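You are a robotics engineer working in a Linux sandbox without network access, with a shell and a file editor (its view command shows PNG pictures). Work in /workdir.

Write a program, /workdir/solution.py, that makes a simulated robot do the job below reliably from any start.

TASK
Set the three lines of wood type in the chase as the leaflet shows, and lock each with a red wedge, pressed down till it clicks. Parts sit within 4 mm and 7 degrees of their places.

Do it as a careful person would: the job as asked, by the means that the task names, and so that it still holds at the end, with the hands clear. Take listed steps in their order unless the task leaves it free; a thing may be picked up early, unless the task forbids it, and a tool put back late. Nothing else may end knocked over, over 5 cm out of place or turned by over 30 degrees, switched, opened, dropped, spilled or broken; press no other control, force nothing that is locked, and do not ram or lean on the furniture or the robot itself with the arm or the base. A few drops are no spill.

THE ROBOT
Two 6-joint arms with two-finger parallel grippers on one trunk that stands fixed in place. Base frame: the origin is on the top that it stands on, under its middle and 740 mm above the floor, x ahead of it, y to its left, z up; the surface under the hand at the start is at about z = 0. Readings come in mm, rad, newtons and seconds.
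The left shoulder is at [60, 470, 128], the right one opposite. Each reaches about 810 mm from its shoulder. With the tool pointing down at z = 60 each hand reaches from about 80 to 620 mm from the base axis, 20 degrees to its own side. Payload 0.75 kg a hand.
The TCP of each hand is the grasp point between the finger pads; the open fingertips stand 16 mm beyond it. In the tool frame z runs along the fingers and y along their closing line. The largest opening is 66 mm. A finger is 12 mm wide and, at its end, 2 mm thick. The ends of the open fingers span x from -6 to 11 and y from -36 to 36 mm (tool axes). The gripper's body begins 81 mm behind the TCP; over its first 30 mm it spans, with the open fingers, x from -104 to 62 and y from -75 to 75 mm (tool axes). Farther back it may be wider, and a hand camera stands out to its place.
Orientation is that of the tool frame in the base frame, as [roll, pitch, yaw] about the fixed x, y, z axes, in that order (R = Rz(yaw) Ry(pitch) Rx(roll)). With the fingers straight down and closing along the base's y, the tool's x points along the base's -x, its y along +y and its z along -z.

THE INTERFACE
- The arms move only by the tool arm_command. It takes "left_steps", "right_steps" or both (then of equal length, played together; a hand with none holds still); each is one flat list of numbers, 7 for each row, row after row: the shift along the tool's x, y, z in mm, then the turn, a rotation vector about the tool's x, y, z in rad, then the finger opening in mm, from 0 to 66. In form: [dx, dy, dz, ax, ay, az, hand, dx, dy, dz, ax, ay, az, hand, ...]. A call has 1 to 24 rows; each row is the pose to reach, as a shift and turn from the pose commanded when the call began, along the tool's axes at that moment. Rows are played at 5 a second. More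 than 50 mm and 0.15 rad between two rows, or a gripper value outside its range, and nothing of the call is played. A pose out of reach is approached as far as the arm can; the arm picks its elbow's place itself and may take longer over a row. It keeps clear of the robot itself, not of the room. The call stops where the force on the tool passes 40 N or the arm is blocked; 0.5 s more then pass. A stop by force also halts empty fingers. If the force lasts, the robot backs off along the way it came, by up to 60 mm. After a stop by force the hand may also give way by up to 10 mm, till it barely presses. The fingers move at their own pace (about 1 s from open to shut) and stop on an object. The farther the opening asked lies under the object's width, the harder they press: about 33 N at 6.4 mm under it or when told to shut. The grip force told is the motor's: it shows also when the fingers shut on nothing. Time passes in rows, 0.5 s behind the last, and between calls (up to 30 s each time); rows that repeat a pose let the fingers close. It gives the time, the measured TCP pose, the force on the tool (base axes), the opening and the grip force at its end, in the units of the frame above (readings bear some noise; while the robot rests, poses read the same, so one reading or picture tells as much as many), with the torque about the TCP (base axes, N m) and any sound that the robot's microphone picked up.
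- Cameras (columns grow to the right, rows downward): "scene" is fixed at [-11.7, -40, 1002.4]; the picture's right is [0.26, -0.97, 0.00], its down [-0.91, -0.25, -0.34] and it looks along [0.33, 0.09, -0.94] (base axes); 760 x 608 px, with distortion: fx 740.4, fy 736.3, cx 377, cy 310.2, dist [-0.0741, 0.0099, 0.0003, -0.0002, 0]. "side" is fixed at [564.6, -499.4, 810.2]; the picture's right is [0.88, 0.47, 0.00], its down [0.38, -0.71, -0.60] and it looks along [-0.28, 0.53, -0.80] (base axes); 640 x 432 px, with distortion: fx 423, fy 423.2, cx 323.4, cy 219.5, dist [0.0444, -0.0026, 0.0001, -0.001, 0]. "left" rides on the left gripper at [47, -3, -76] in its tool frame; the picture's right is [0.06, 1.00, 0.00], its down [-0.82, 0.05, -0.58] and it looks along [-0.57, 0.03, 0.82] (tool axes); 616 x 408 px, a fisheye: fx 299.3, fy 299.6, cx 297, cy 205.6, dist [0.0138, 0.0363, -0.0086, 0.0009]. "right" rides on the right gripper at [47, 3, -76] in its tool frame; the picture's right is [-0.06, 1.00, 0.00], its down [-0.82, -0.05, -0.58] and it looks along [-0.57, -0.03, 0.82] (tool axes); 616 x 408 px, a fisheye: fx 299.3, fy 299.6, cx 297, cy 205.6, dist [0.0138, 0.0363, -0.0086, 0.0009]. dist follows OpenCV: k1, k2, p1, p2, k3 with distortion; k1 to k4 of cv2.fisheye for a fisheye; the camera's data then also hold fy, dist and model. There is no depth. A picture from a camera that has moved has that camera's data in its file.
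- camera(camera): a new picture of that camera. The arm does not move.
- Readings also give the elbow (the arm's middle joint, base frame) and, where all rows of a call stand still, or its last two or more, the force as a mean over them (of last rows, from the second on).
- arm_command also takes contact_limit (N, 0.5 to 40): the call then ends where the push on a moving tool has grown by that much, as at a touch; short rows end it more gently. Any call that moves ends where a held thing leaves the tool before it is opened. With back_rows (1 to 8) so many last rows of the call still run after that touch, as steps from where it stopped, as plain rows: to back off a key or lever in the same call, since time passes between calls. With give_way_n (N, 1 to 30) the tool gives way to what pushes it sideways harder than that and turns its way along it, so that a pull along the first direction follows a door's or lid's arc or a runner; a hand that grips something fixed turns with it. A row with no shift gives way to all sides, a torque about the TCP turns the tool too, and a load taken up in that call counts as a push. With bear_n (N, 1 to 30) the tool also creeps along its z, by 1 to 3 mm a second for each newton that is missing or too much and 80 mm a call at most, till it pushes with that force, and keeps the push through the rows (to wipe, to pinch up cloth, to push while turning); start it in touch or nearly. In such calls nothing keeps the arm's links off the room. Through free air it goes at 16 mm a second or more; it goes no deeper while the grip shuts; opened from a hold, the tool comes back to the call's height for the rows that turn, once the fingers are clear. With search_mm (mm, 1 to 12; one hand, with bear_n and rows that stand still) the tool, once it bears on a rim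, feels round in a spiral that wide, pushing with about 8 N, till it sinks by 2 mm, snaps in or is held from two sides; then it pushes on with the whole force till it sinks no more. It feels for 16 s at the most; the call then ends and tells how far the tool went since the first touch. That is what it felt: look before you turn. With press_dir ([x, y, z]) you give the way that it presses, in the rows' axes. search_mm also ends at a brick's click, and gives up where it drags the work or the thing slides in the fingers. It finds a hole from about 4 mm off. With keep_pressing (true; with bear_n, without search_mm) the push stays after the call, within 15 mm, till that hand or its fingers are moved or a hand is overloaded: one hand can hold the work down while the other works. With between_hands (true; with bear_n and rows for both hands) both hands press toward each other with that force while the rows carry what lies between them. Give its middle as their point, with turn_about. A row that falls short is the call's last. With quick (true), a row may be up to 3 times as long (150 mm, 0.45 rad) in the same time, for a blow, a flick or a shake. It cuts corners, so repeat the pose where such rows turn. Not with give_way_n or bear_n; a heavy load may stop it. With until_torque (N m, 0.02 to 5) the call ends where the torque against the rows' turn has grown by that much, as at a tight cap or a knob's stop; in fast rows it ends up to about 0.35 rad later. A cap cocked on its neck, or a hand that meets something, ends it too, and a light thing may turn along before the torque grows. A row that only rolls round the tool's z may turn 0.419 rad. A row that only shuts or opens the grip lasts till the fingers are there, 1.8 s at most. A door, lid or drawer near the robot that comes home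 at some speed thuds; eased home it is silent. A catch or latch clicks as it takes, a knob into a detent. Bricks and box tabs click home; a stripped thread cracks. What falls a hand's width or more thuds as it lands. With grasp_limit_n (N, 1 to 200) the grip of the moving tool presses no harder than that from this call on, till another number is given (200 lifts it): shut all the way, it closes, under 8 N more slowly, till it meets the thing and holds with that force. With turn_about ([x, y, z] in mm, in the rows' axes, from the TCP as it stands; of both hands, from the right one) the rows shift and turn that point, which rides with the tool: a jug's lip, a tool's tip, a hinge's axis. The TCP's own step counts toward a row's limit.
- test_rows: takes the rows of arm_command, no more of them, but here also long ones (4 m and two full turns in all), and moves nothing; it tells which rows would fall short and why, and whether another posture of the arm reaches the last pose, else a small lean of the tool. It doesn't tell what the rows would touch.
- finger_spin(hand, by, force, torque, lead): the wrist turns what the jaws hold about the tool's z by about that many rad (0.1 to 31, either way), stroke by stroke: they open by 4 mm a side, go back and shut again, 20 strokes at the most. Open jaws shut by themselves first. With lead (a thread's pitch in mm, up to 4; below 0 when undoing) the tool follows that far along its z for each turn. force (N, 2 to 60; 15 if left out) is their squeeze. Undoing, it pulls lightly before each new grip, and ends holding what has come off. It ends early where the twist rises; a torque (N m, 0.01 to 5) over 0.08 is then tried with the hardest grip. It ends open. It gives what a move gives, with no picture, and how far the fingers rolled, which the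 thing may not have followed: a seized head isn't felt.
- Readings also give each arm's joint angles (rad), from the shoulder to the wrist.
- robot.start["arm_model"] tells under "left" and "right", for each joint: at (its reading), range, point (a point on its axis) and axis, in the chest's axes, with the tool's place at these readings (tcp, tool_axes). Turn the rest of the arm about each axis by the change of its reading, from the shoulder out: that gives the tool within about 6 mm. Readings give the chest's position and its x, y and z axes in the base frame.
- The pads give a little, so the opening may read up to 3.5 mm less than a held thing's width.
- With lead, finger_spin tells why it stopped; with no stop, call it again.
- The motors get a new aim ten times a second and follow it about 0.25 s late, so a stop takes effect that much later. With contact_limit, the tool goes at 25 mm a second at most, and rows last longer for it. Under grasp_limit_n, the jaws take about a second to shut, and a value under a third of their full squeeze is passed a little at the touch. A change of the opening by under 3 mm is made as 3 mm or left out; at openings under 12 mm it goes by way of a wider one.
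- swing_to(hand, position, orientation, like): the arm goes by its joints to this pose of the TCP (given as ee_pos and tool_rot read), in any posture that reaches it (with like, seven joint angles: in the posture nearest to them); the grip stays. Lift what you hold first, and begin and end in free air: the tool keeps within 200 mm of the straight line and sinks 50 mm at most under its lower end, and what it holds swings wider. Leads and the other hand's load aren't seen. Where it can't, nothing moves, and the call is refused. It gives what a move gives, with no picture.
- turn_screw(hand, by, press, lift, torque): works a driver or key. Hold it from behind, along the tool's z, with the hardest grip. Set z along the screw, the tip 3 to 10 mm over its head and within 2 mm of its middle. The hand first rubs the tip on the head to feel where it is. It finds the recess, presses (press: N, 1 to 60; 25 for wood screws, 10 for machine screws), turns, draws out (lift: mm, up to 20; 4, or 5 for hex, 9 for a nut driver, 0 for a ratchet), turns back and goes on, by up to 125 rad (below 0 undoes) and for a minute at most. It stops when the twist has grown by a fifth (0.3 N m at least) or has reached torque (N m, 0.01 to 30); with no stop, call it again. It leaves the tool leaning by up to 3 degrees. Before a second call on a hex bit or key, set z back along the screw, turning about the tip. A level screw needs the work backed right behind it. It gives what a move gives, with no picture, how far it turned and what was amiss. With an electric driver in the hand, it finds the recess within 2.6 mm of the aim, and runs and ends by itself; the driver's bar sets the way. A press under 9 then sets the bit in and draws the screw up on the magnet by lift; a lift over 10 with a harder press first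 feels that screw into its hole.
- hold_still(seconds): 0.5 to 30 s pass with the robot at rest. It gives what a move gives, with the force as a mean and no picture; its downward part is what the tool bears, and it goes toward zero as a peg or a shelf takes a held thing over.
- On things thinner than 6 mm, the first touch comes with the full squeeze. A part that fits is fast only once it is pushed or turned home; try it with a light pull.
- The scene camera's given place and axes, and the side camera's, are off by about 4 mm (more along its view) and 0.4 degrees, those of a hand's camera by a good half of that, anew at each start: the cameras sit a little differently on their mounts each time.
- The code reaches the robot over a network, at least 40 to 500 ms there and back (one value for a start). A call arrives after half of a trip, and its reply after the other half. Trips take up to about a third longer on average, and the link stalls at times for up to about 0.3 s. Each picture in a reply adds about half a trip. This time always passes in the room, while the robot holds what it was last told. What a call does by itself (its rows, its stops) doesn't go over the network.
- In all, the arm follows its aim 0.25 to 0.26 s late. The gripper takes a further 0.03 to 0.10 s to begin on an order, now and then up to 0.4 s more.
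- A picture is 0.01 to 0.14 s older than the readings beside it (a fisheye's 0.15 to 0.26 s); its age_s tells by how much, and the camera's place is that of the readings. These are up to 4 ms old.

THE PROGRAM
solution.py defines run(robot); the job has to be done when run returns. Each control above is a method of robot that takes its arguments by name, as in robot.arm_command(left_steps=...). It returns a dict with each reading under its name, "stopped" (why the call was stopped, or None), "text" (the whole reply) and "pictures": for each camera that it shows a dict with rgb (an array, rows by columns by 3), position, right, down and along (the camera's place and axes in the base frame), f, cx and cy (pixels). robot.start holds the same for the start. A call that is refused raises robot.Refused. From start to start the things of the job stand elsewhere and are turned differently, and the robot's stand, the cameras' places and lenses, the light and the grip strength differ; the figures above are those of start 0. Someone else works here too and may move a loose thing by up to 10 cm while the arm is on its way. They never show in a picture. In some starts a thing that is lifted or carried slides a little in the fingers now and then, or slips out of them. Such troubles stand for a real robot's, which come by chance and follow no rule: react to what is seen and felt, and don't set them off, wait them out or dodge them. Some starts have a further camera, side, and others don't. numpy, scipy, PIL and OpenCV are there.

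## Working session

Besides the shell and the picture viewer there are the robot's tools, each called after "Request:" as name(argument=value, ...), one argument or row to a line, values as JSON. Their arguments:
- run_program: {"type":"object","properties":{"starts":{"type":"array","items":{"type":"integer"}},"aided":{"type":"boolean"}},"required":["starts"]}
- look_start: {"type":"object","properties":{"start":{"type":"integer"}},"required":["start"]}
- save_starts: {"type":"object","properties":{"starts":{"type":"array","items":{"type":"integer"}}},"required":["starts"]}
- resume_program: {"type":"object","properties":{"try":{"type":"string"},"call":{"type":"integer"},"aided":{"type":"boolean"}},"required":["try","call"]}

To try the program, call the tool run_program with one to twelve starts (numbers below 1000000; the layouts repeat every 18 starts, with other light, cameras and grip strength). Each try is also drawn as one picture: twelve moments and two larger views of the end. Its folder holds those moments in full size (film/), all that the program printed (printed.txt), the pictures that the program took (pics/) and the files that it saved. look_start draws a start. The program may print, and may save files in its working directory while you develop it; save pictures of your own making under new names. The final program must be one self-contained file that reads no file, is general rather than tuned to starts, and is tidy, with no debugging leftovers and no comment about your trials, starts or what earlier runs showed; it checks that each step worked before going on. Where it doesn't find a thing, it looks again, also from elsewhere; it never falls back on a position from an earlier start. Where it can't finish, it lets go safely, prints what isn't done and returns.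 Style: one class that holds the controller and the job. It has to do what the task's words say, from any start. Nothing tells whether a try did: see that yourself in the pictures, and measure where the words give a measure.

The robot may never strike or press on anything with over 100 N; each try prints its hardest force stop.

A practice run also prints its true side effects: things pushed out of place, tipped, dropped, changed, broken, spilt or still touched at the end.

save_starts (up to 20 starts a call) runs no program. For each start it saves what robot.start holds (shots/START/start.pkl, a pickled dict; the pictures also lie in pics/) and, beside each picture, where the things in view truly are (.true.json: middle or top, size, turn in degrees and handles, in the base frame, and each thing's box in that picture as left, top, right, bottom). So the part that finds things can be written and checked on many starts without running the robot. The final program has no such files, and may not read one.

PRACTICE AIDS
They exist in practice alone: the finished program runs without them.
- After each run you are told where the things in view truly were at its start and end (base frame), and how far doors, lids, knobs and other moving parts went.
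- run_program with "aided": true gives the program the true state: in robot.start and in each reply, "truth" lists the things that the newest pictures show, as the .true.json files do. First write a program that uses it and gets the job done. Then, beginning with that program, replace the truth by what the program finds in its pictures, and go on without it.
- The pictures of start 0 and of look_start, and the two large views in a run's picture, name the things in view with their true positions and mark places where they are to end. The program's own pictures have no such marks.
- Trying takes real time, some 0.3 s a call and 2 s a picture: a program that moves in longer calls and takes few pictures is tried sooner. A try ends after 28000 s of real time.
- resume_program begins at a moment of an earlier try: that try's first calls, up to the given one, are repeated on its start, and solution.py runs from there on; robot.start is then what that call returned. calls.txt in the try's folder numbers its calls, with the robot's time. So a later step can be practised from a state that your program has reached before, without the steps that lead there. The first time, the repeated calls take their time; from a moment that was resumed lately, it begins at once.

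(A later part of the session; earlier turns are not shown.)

View /workdir/tmp/m0.png

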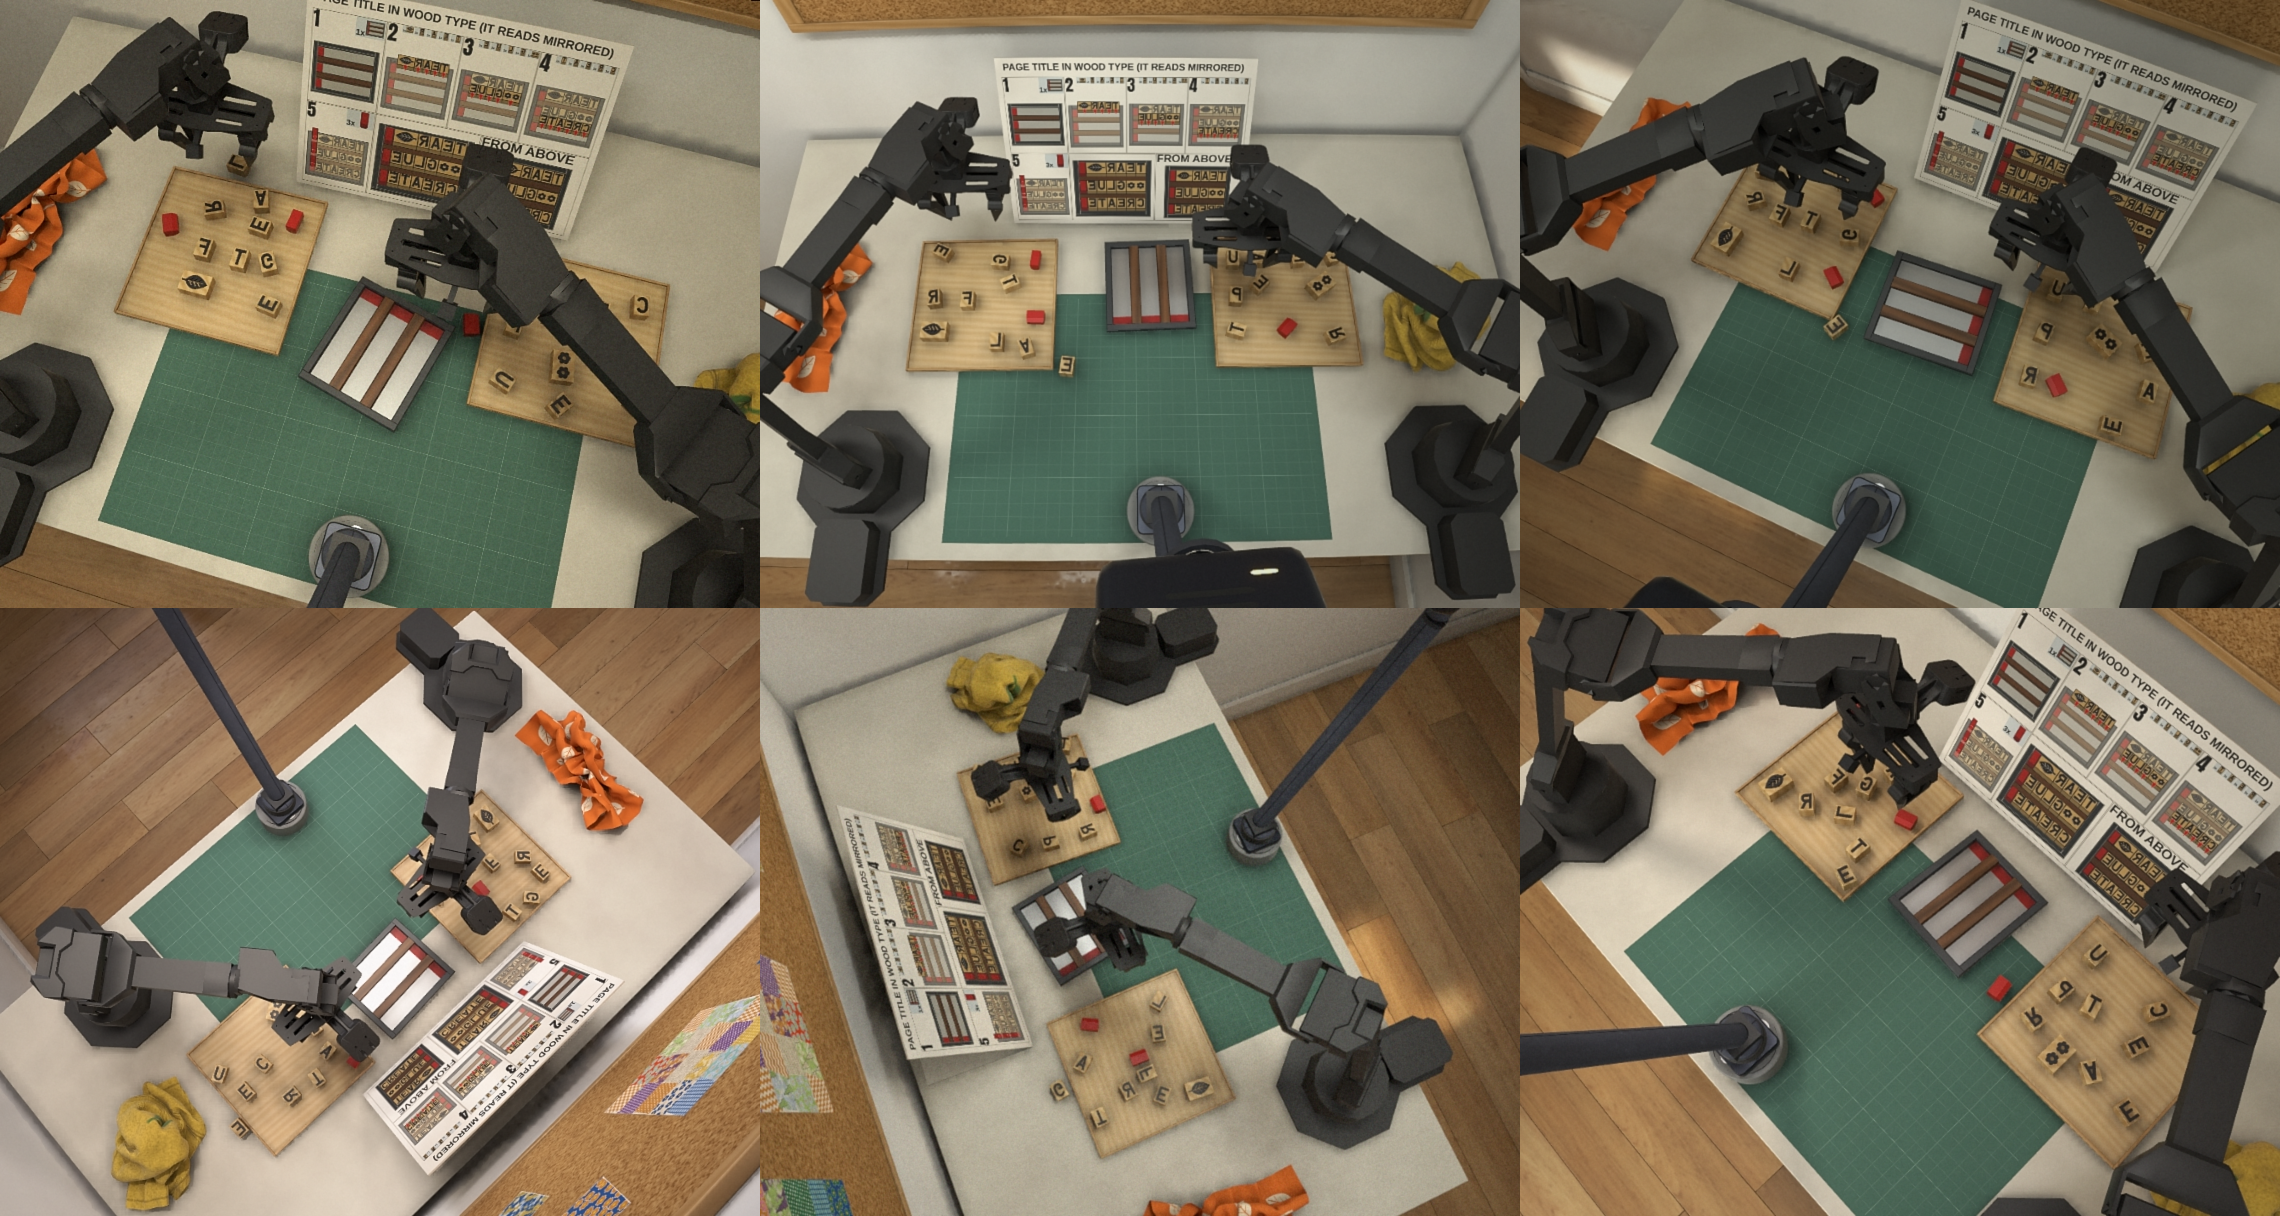

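View /workdir/tmp/m1.png

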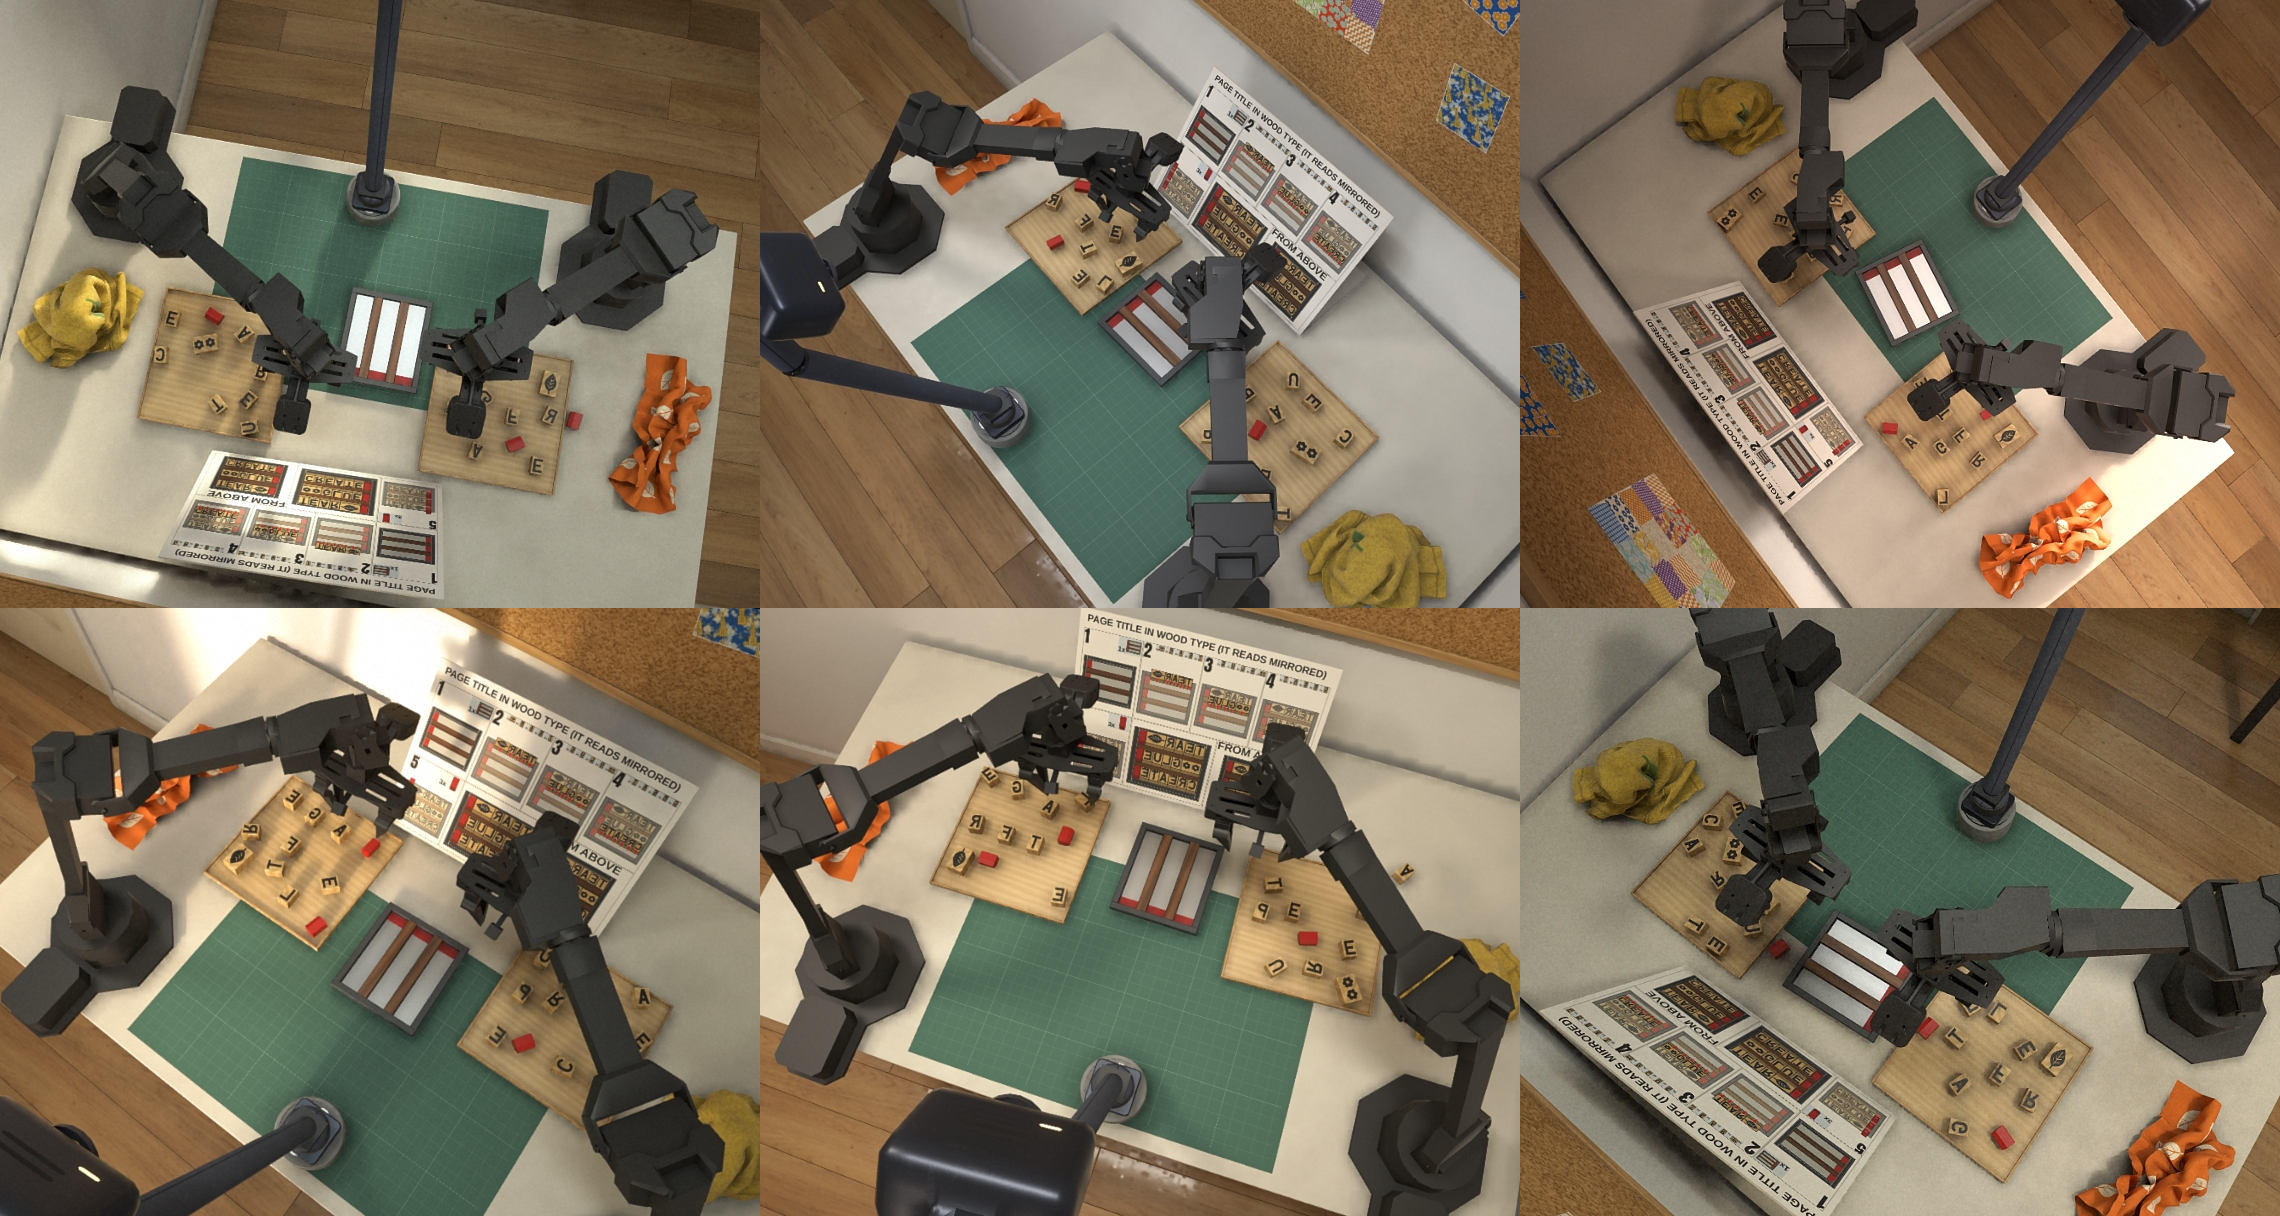

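View /workdir/tmp/m2.png

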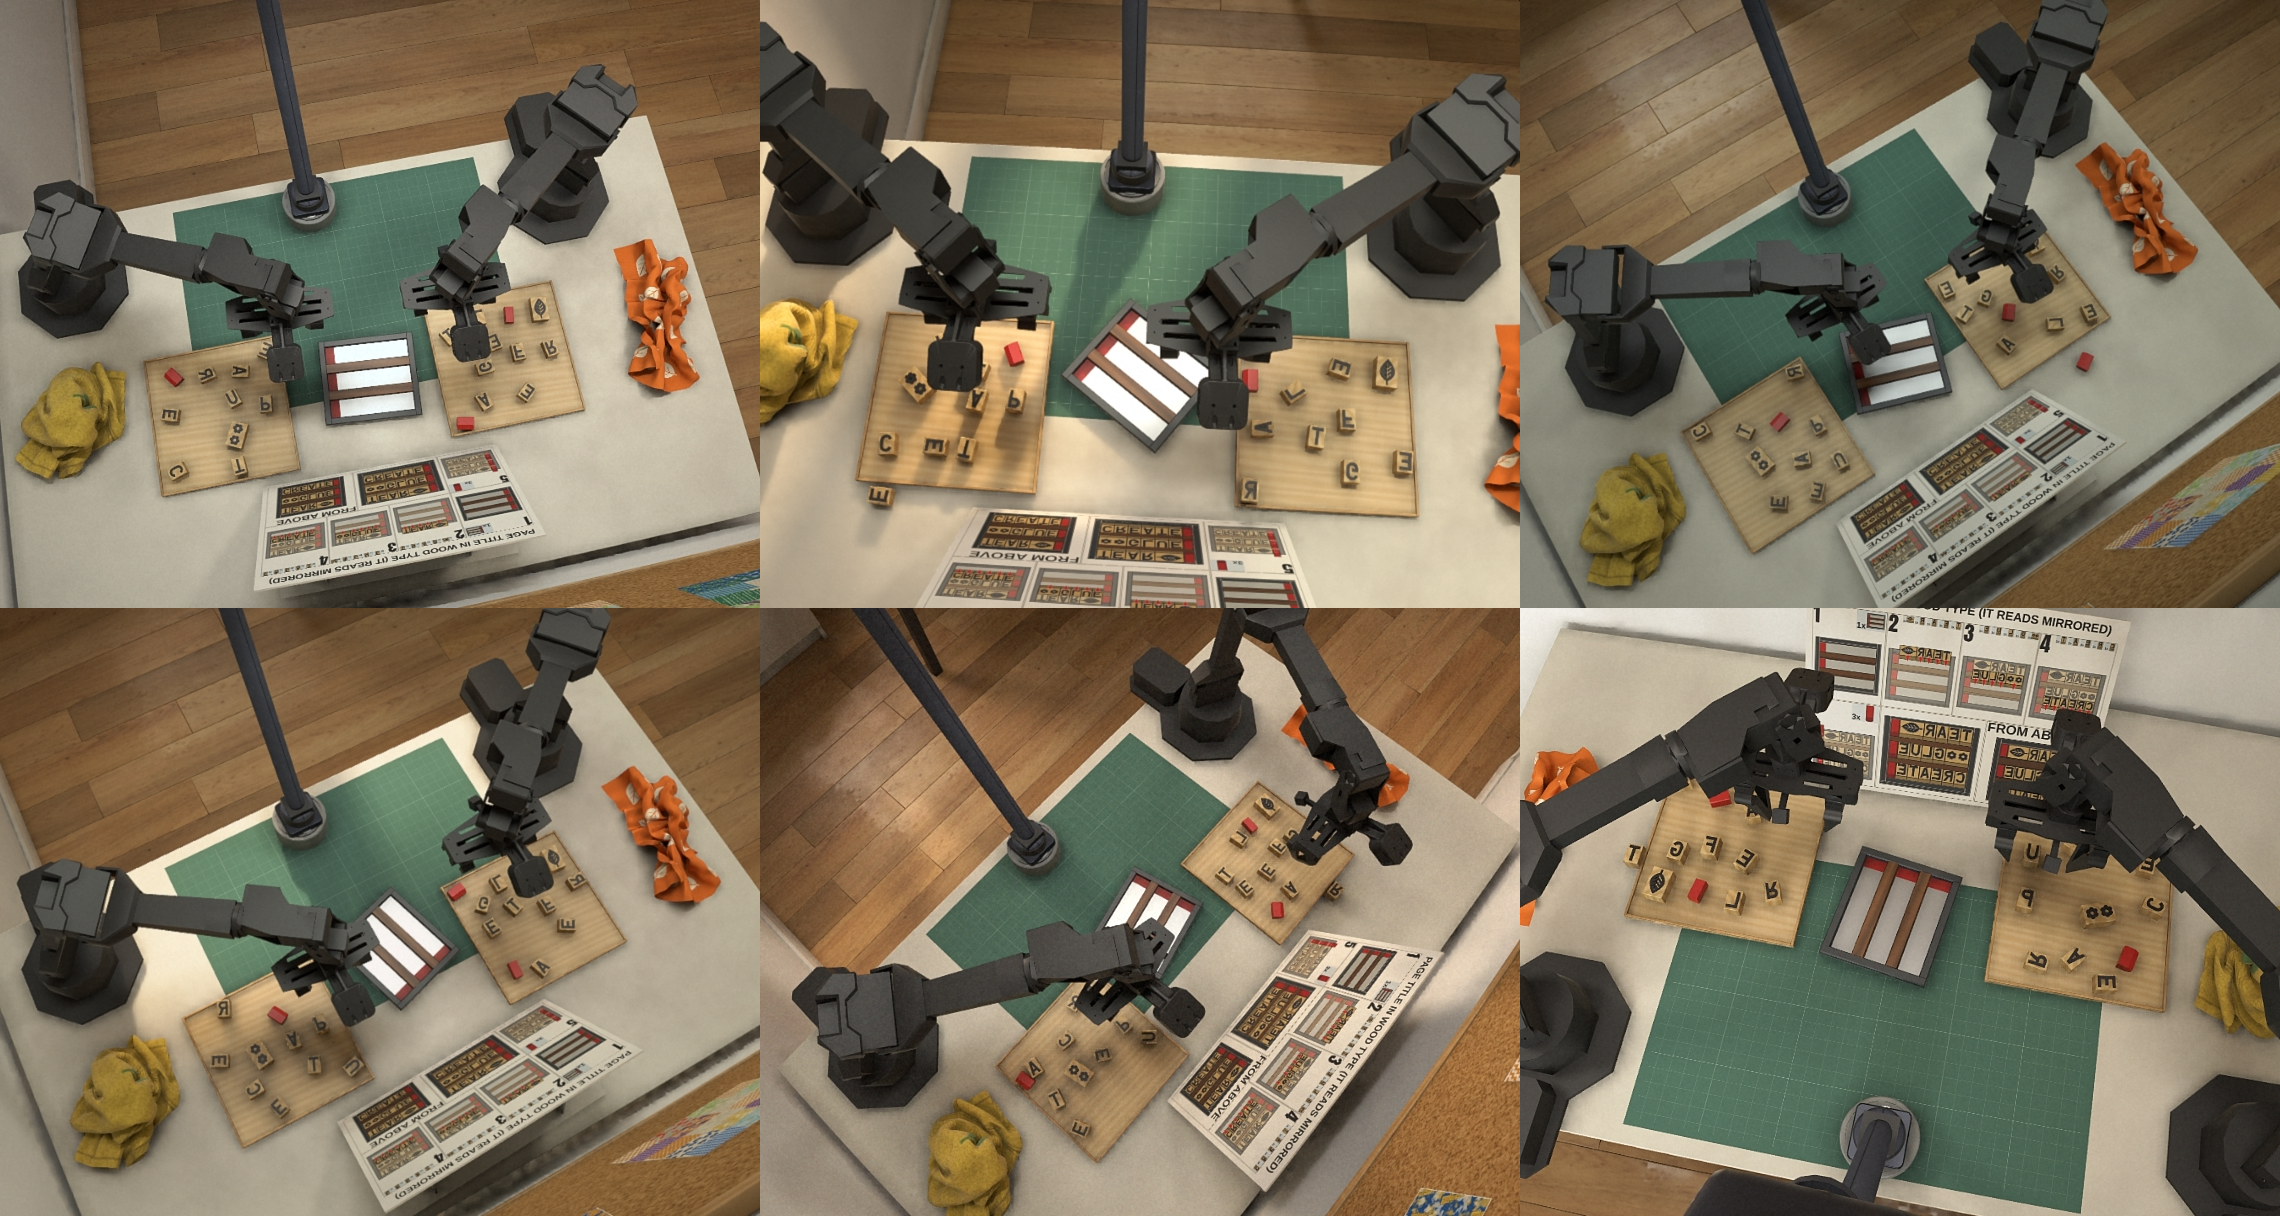

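```bash
cd /workdir; python3 -c "
import cv2, numpy as np
im=cv2.imread('shots/5/pics/000_scene.png')
c=cv2.resize(im[0:340,400:760],None,fx=4,fy=4,interpolation=cv2.INTER_CUBIC)
M=cv2.getRotationMatrix2D((720,680),37,1)
cv2.imwrite('tmp/leaf.png',cv2.warpAffine(c,M,(1440,1200)))
"
```

```text
(no output)
```

View /workdir/tmp/leaf.png

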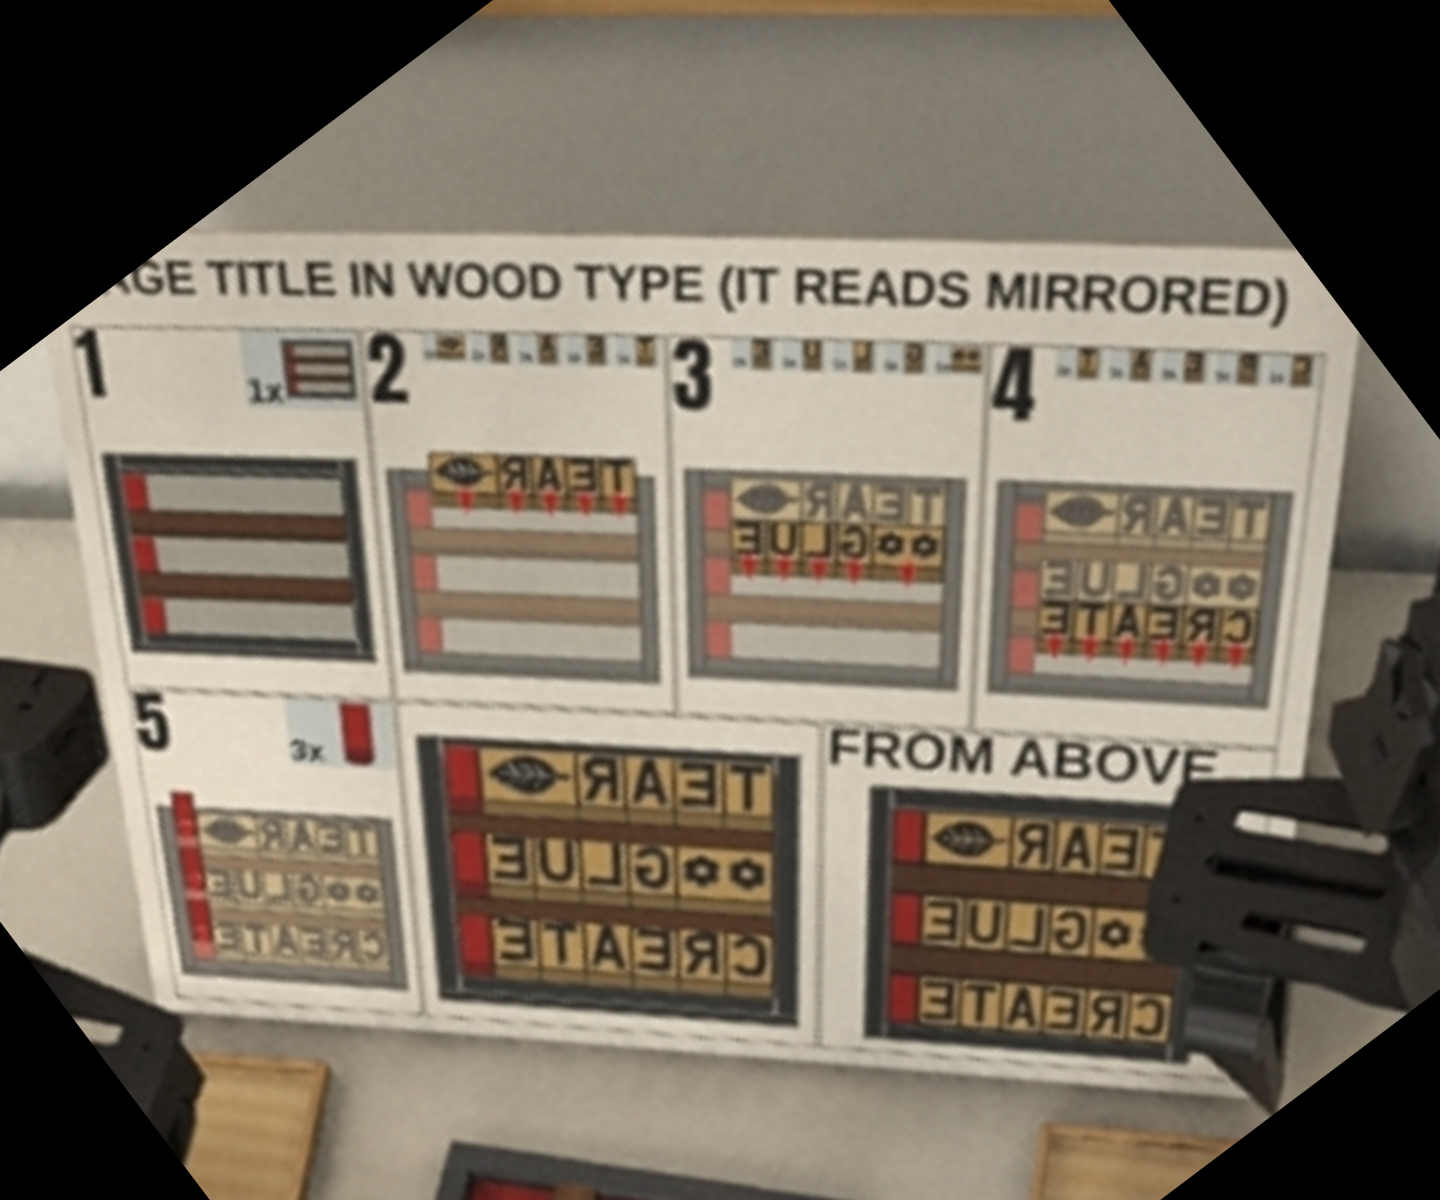

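```bash
cd /workdir
cat > solution.py <<'EOF'
import numpy as np, pickle, time
from scipy.spatial.transform import Rotation as Rot
LOG=[]
def pose(r,h): return np.array(r[h+'_ee_pos']), Rot.from_euler('xyz',r[h+'_tool_rot'])
def down(yaw,tilt=0): return Rot.from_euler('z',yaw,degrees=True)*Rot.from_euler('y',180-tilt,degrees=True)
def run(robot):
    st={'r':robot.start}
    print([a for a in dir(robot) if not a.startswith('_')])
    def call(name,**k):
        t=time.time()
        r=getattr(robot,name)(**k)
        print(name,'%.2f'%(time.time()-t),list(r.get('pictures',{})),r.get('stopped'),r.get('time'))
        LOG.append((name,k,r))
        if 'left_ee_pos' in r: st['r']=r
        return r
    def go(h,p,R,w=66,it=2):
        for i in range(it):
            p0,R0=pose(st['r'],h)
            d=R0.inv().apply(np.array(p)-p0); a=(R0.inv()*R).as_rotvec()
            n=int(max(1,np.ceil(np.linalg.norm(d)/30),np.ceil(np.linalg.norm(a)/0.14)))
            rows=[]
            for k in range(1,n+1): rows+=list(d*k/n)+list(a*k/n)+[w]
            r=call('arm_command',**{h+'_steps':[float(x) for x in rows]})
            p1,R1=pose(r,h)
            print('  err',np.round(p1-p,1),np.round((R1*R.inv()).as_rotvec(degrees=True),1),r[h+'_ft_force'])
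        return r
    go('left',[330,330,230],down(0))
    r=go('right',[330,-300,230],down(0))
    print(r['text']); print(r.keys())
    r=call('camera',camera='scene'); print(r['text']); print(r.keys())
    call('camera',camera='side')
    call('camera',camera='left'); call('camera',camera='right')
    for p,yaw in [([276,36,150],0),([276,36,80],0),([300,36,45],-16),([330,20,45],-16),([276,36,60],74),([276,36,60],164),([276,36,60],74),([270,-95,70],0),([270,-95,45],0),([330,-100,180],0)]:
        go('right',p,down(yaw)); call('camera',camera='right')
    go('right',[380,-60,200],down(0,25)); call('camera',camera='right')
    go('right',[330,-300,230],down(0))
    for p,yaw in [([420,200,120],0),([420,200,60],0),([420,200,60],-90),([380,370,60],-90),([380,370,60],0),([330,280,100],0)]:
        go('left',p,down(yaw)); call('camera',camera='left')
    pickle.dump(LOG,open('log.pkl','wb'))
EOF
```

```text
(no output)
```

Request:
run_program(
  starts=[0],
  aided=true,
)

```text
start 0: the program ran to its end; ended at 76 s after 61 calls; force stops 0; side effects: none; picture: runs/003_start0/film.png
truly, at the start (base frame, mm): type chase middle [276.0, 36.0, 7.0], turned 164.0 degrees; letter t block middle [456.0, -178.0, 18.0], turned -80.0 degrees; letter e block middle [414.0, 253.0, 18.0], turned 174.0 degrees; letter a block middle [294.0, -324.0, 18.0], turned 56.0 degrees; letter r block middle [425.0, 329.0, 18.0], turned -155.0 degrees; leaf ornament middle [303.0, 314.0, 18.0], turned 89.0 degrees; flower ornament middle [317.0, -216.0, 18.0], turned -174.0 degrees; letter g block middle [361.0, 224.0, 18.0], turned 120.0 degrees; letter l block middle [510.0, 321.0, 12.0], turned 173.0 degrees; letter u block middle [277.0, -140.0, 18.0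], turned 159.0 degrees; letter e block middle [415.0, -250.0, 18.0], turned -5.0 degrees; letter c block middle [434.0, -309.0, 18.0], turned -84.0 degrees; letter r block middle [388.0, -191.0, 18.0], turned -178.0 degrees; letter e block middle [299.0, 203.0, 18.0], turned 171.0 degrees; letter a block middle [456.0, 265.0, 18.0], turned 108.0 degrees; letter t block middle [356.0, 265.0, 18.0], turned -89.0 degrees
truly, at the end (base frame, mm): type chase middle [276.0, 36.0, 7.0], turned 164.0 degrees; letter t block middle [456.0, -178.0, 18.0], turned -80.0 degrees; letter e block middle [414.0, 253.0, 18.0], turned 174.0 degrees; letter a block middle [294.0, -324.0, 18.0], turned 56.0 degrees; letter r block middle [425.0, 329.0, 18.0], turned -155.0 degrees; leaf ornament middle [303.0, 314.0, 18.0], turned 89.0 degrees; flower ornament middle [317.0, -216.0, 18.0], turned -174.0 degrees; letter g block middle [361.0, 224.0, 18.0], turned 120.0 degrees; letter l block middle [510.0, 321.0, 12.0], turned 173.0 degrees; letter u block middle [305.0, -153.0, 18.0], turned 150.0 degrees; letter e block middle [415.0, -250.0, 18.0], turned -5.0 degrees; letter c block middle [434.0, -309.0, 18.0], turned -84.0 degrees; letter r block middle [388.0, -191.0, 18.0], turned -178.0 degrees; letter e block middle [299.0, 203.0, 18.0], turned 171.0 degrees; letter a block middle [456.0, 265.0, 18.0], turned 108.0 degrees; letter t block middle [356.0, 265.0, 18.0], turned -89.0 degrees
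] [0.2 0.1 0.5] [-0.8, -0.1, -1.2]
camera 1.88 ['right'] None None
arm_command 2.10 [] None 34.7
  err [0.7 2.3 3.4] [ 0.8 -0.4  0.9] [-0.8, -1.9, -1.1]
arm_command 0.62 [] None 35.7
  err [0.4 1.3 3.7] [ 0.5 -0.2 -0.3] [1.9, 5.5, 0.9]
camera 1.33 ['right'] None None
arm_command 2.12 [] None 39.0
  err [-1.5 -0.4 -4.7] [-0.8  0.8  0.1] [4.2, 7.9, -0.8]
arm_command 0.58 [] None 40.0
  err [ 0.6 -0.4 -0.1] [-0.   0.  -0.2] [3.9, 6.7, -0.1]
camera 1.34 ['right'] None None
arm_command 0.83 [] None 41.6
  err [ 2.4  2.3 14.7] [ 1.7 -1.  -0.3] [1.5, 1.5, 2.2]
arm_command 1.40 [] None 42.6
  err [ 0.5 -0.5 -0.2] [ 0.2 -0.1 -0.3] [0.7, 1.4, 1.9]
camera 1.34 ['right'] None None
arm_command 1.19 [] None 44.9
  err [ -3.6  -0.6 -15.8] [-1.4  0.9  0.2] [-2.1, -3.3, -3.7]
arm_command 0.64 [] None 45.9
  err [ 0.5  0.4 -2.7] [-0.7  0.5  0.2] [-0.7, -0.7, -3.8]
camera 1.43 ['right'] None None
arm_command 1.04 [] None 48.0
  err [-0.5 -3.2 14.5] [ 1.2 -0.3 -0.2] [-5.0, -8.1, -2.8]
arm_command 1.51 [] None 49.0
  err [1.6 1.8 4.7] [ 0.8 -0.4  0.1] [0.5, -0.7, 1.9]
camera 1.64 ['right'] None None
arm_command 2.06 [] None 52.2
  err [ 1.5  5.8 -6.9] [-0.6 -0.   0.1] [5.6, 4.6, 2.1]
arm_command 0.68 [] None 53.2
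  err [-0.8 -2.3 -1. ] [-0.1  0.2  0.2] [4.3, 3.1, 0.3]
arm_command 2.40 [] None 55.4
  err [-4.1  3.1  1.1] [ 0.  -0.1 -0.2] [-5.8, 5.9, -0.6]
arm_command 0.79 [] None 56.5
  err [ 1.4 -1.4  0.2] [-0.2 -0.3 -0.2] [-6.6, 5.8, -2.5]
camera 1.52 ['left'] None None
arm_command 0.96 [] None 58.5
  err [ 2.8 -3.   5.5] [-0.3 -0.3  0.2] [0.4, -0.9, 3.4]
arm_command 1.31 [] None 59.6
  err [-0.5 -0.5 -1.2] [ 0.  -0.  -0.2] [1.4, -2.1, 2.6]
camera 1.24 ['left'] None None
arm_command 1.94 [] None 63.3
  err [-2.1  1.5 -3. ] [0.3 0.5 0.6] [-4.3, 2.4, -1.0]
arm_command 0.63 [] None 64.3
  err [-1.4  1.3 -2.5] [ 0.3  0.4 -0.3] [-5.9, 3.8, -1.3]
camera 1.97 ['left'] None None
arm_command 1.18 [] None 66.8
  err [ 3.1 -1.7 -5.3] [ 0.   0.8 -0.4] [7.1, -2.1, 0.2]
arm_command 0.59 [] None 67.8
  err [0.4 1.  0.8] [-0.2 -0.3  0.3] [7.1, -0.8, -0.9]
camera 1.31 ['left'] None None
arm_command 1.81 [] None 71.6
  err [-0.6  0.5  1.7] [-0.1 -0.3 -0.5] [1.5, 1.0, -2.5]
arm_command 1.27 [] None 72.6
  err [-0.7 -0.5  1.5] [-0.2 -0.3  0.4] [-2.3, 1.1, -1.9]
camera 1.05 ['left'] None None
arm_command 0.98 [] None 74.7
  err [-2.2  2.4 -8.2] [ 0.8  0.8 -0.1] [-0.3, 0.5, -4.4]
arm_command 0.55 [] None 75.7
  err [ 0.  -0.6 -0.1] [ 0.2 -0.  -0.2] [-0.3, 1.0, -4.2]
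camera 1.23 ['left'] None None
```

```bash
cd /workdir; ls runs/003_start0 runs/003_start0/pics | head -70; head -90 runs/003_start0/printed.txt; head -5 runs/003_start0/calls.txt
```

```text
runs/003_start0:
calls.txt
film
film.png
log.pkl
pics
printed.txt
solution.py

runs/003_start0/pics:
000_left.json
000_left.png
000_right.json
000_right.png
000_scene.json
000_scene.png
000_side.json
000_side.png
006_scene.json
006_scene.png
007_side.json
007_side.png
008_left.json
008_left.png
009_right.json
009_right.png
013_right.json
013_right.png
016_right.json
016_right.png
020_right.json
020_right.png
023_right.json
023_right.png
027_right.json
027_right.png
031_right.json
031_right.png
034_right.json
034_right.png
038_right.json
038_right.png
042_right.json
042_right.png
045_right.json
045_right.png
049_right.json
049_right.png
055_left.json
055_left.png
059_left.json
059_left.png
063_left.json
063_left.png
066_left.json
066_left.png
070_left.json
070_left.png
073_left.json
073_left.png
['Refused', 'start']
arm_command 1.13 [] None 1.6
  err [ 3.2 -3.1 -2.2] [0.2 0.1 0.1] [5.2, -3.4, 2.5]
arm_command 0.68 [] None 2.6
  err [0.5 0.5 0.3] [ 0.1 -0.1  0.1] [6.0, -3.9, 2.1]
arm_command 1.68 [] None 5.3
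  err [ 2.1  0.5 -3.1] [ 0.2  0.6 -0.2] [5.4, 4.3, 3.6]
arm_command 1.50 [] None 6.3
  err [ 0.5 -1.2 -1. ] [ 0.5  0.2 -0. ] [4.8, 3.2, 3.2]
time: 6.3
left_ee_pos: [329.4, 330.9, 229.8]
left_tool_rot: [3.14, 0.0, -3.138]
left_ft_force: [3.7, -2.7, 1.3]
left_ft_torque: [-0.02, -0.2, 0.0]
left_gripper_width: 66.0
left_grip_force: 0.1
left_joint angles: [0.476, -0.183, 0.0, 1.768, 0.0, 1.559, 0.478]
left_elbow: [63.0, 468.0, 434.2]
right_ee_pos: [330.5, -301.2, 229.0]
right_tool_rot: [3.133, -0.004, -3.142]
right_ft_force: [4.8, 3.2, 3.2]
right_ft_torque: [-0.01, 0.05, 0.01]
right_gripper_width: 66.0
right_grip_force: 0.0
right_joint angles: [0.552, -0.134, 0.0, 1.721, 0.01, 1.555, 0.552]
right_elbow: [76.0, -460.0, 433.2]
right joints allow a turn about the tool's z of: [2.443, -3.491]
chest position: [-0.1, 0.1, 128.0]
chest axes: [[1.0, 0.0, 0.0], [0.0, 1.0, 0.0], [0.0, 0.0, 1.0]]
dict_keys(['stopped', 'text', 'time', 'left_ee_pos', 'left_tool_rot', 'left_ft_force', 'left_ft_torque', 'left_gripper_width', 'left_grip_force', 'left_joint angles', 'left_elbow', 'right_ee_pos', 'right_tool_rot', 'right_ft_force', 'right_ft_torque', 'right_gripper_width', 'right_grip_force', 'right_joint angles', 'right_elbow', "right joints allow a turn about the tool's z of", 'chest position', 'chest axes', 'truth', 'pictures'])
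camera 1.40 ['scene'] None None
taken
dict_keys(['stopped', 'text', 'taken', 'truth', 'pictures'])
camera 1.04 ['side'] None None
camera 1.51 ['left'] None None
camera 1.29 ['right'] None None
arm_command 2.21 [] None 11.5
  err [-3.  -2.1  2.8] [-0.4 -1.   0.2] [-5.6, -13.3, -5.0]
arm_command 0.62 [] None 12.5
  err [-1.   1.7  0.2] [-0.  -0.4  0.1] [-5.8, -14.7, -4.2]
camera 1.81 ['right'] None None
arm_command 1.18 [] None 14.6
  err [ -0.6  -0.2 -12.1] [-1.3  0.6  0.1] [6.1, 11.0, 0.3]
arm_command 0.79 [] None 15.7
  err [-0.1 -0.1 -8.4] [-0.6  0.5 -0. ] [3.0, 8.9, -1.0]
camera 1.47 ['right'] None None
arm_command 1.03 [] None 17.6
  err [ 0.4 -0.1 22. ] [ 1.8 -0.6  0.3] [-4.3, -10.8, -0.3]
arm_command 1.28 [] None 18.6
  err [ 0.9 -0.3  1.1] [ 0.3 -0.2 -0.4] [-5.2, -10.1, 0.0]
camera 1.31 ['right'] None None
arm_command 0.80 [] None 20.3
  err [-2.1  1.9 -1. ] [-0.1  0.  -0. ] [-5.3, -8.8, -0.8]
arm_command 0.62 [] None 21.3
  err [ 0.8  0.2 -1.1] [-0.1  0.   0.1] [-4.2, -7.3, -0.3]
camera 1.42 ['right'] None None
arm_command 2.07 [] None 25.1
  err [  2.9  -3.2 -19.2] [-1.7  0.5 -0.6] [3.6, 7.8, -1.0]
arm_command 1.39 [] None 26.1
  err [ 0.3 -0.4  0.4] [0.1 0.1 0.1] [5.0, 11.8, 1.3]
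camera 1.31 ['right'] None None
arm_command 2.32 [] None 29.9
  err [-1.4 -0.5  2.9] [-0.2 -0.1 -0.5] [0.6, 2.9, -1.3]
arm_command 0.78 [] None 30.9
  err [-1.8  1.   3.2] [0.2 0.1 0.5] [-0.8, -0.1, -1.2]
camera 1.88 ['right'] None None
arm_command 2.10 [] None 34.7
  err [0.7 2.3 3.4] [ 0.8 -0.4  0.9] [-0.8, -1.9, -1.1]
arm_command 0.62 [] None 35.7
  err [0.4 1.3 3.7] [ 0.5 -0.2 -0.3] [1.9, 5.5, 0.9]
camera 1.33 ['right'] None None
arm_command 2.12 [] None 39.0
  err [-1.5 -0.4 -4.7] [-0.8  0.8  0.1] [4.2, 7.9, -0.8]
arm_command 0.58 [] None 40.0
  err [ 0.6 -0.4 -0.1] [-0.   0.  -0.2] [3.9, 6.7, -0.1]
camera 1.34 ['right'] None None
arm_command 0.83 [] None 41.6
  err [ 2.4  2.3 14.7] [ 1.7 -1.  -0.3] [1.5, 1.5, 2.2]
arm_command 1.40 [] None 42.6
  err [ 0.5 -0.5 -0.2] [ 0.2 -0.1 -0.3] [0.7, 1.4, 1.9]
camera 1.34 ['right'] None None
arm_command 1.19 [] None 44.9
  err [ -3.6  -0.6 -15.8] [-1.4  0.9  0.2] [-2.1, -3.3, -3.7]
arm_command 0.64 [] None 45.9
  err [ 0.5  0.4 -2.7] [-0.7  0.5  0.2] [-0.7, -0.7, -3.8]
camera 1.43 ['right'] None None
arm_command 1.04 [] None 48.0
  err [-0.5 -3.2 14.5] [ 1.2 -0.3 -0.2] [-5.0, -8.1, -2.8]
arm_command 1.51 [] None 49.0
  err [1.6 1.8 4.7] [ 0.8 -0.4  0.1] [0.5, -0.7, 1.9]
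1 1.6 s arm_command
2 2.6 s arm_command
3 5.3 s arm_command
4 6.3 s arm_command
5 6.6 s camera
```

```bash
cd /workdir; cat > mont.py <<'EOF'
import sys, cv2, numpy as np
def mont(ims,cols,out,s=1.0):
    ims=[cv2.imread(i) if isinstance(i,str) else i for i in ims]
    h=max(i.shape[0] for i in ims); w=max(i.shape[1] for i in ims)
    rows=(len(ims)+cols-1)//cols
    M=np.zeros((rows*h,cols*w,3),np.uint8)
    for k,i in enumerate(ims): M[k//cols*h:k//cols*h+i.shape[0],k%cols*w:k%cols*w+i.shape[1]]=i
    if s!=1: M=cv2.resize(M,None,fx=s,fy=s,interpolation=cv2.INTER_AREA if s<1 else cv2.INTER_CUBIC)
    cv2.imwrite(out,M)
if __name__=='__main__':
    mont(sys.argv[4:],int(sys.argv[2]),sys.argv[1],float(sys.argv[3]))
EOF
P=runs/003_start0/pics; python3 mont.py tmp/a.png 3 1 $P/013_right.png $P/016_right.png $P/020_right.png $P/023_right.png $P/027_right.png $P/031_right.png $P/038_right.png $P/042_right.png $P/049_right.png $P/059_left.png $P/063_left.png $P/066_left.png
```

```text
(no output)
```

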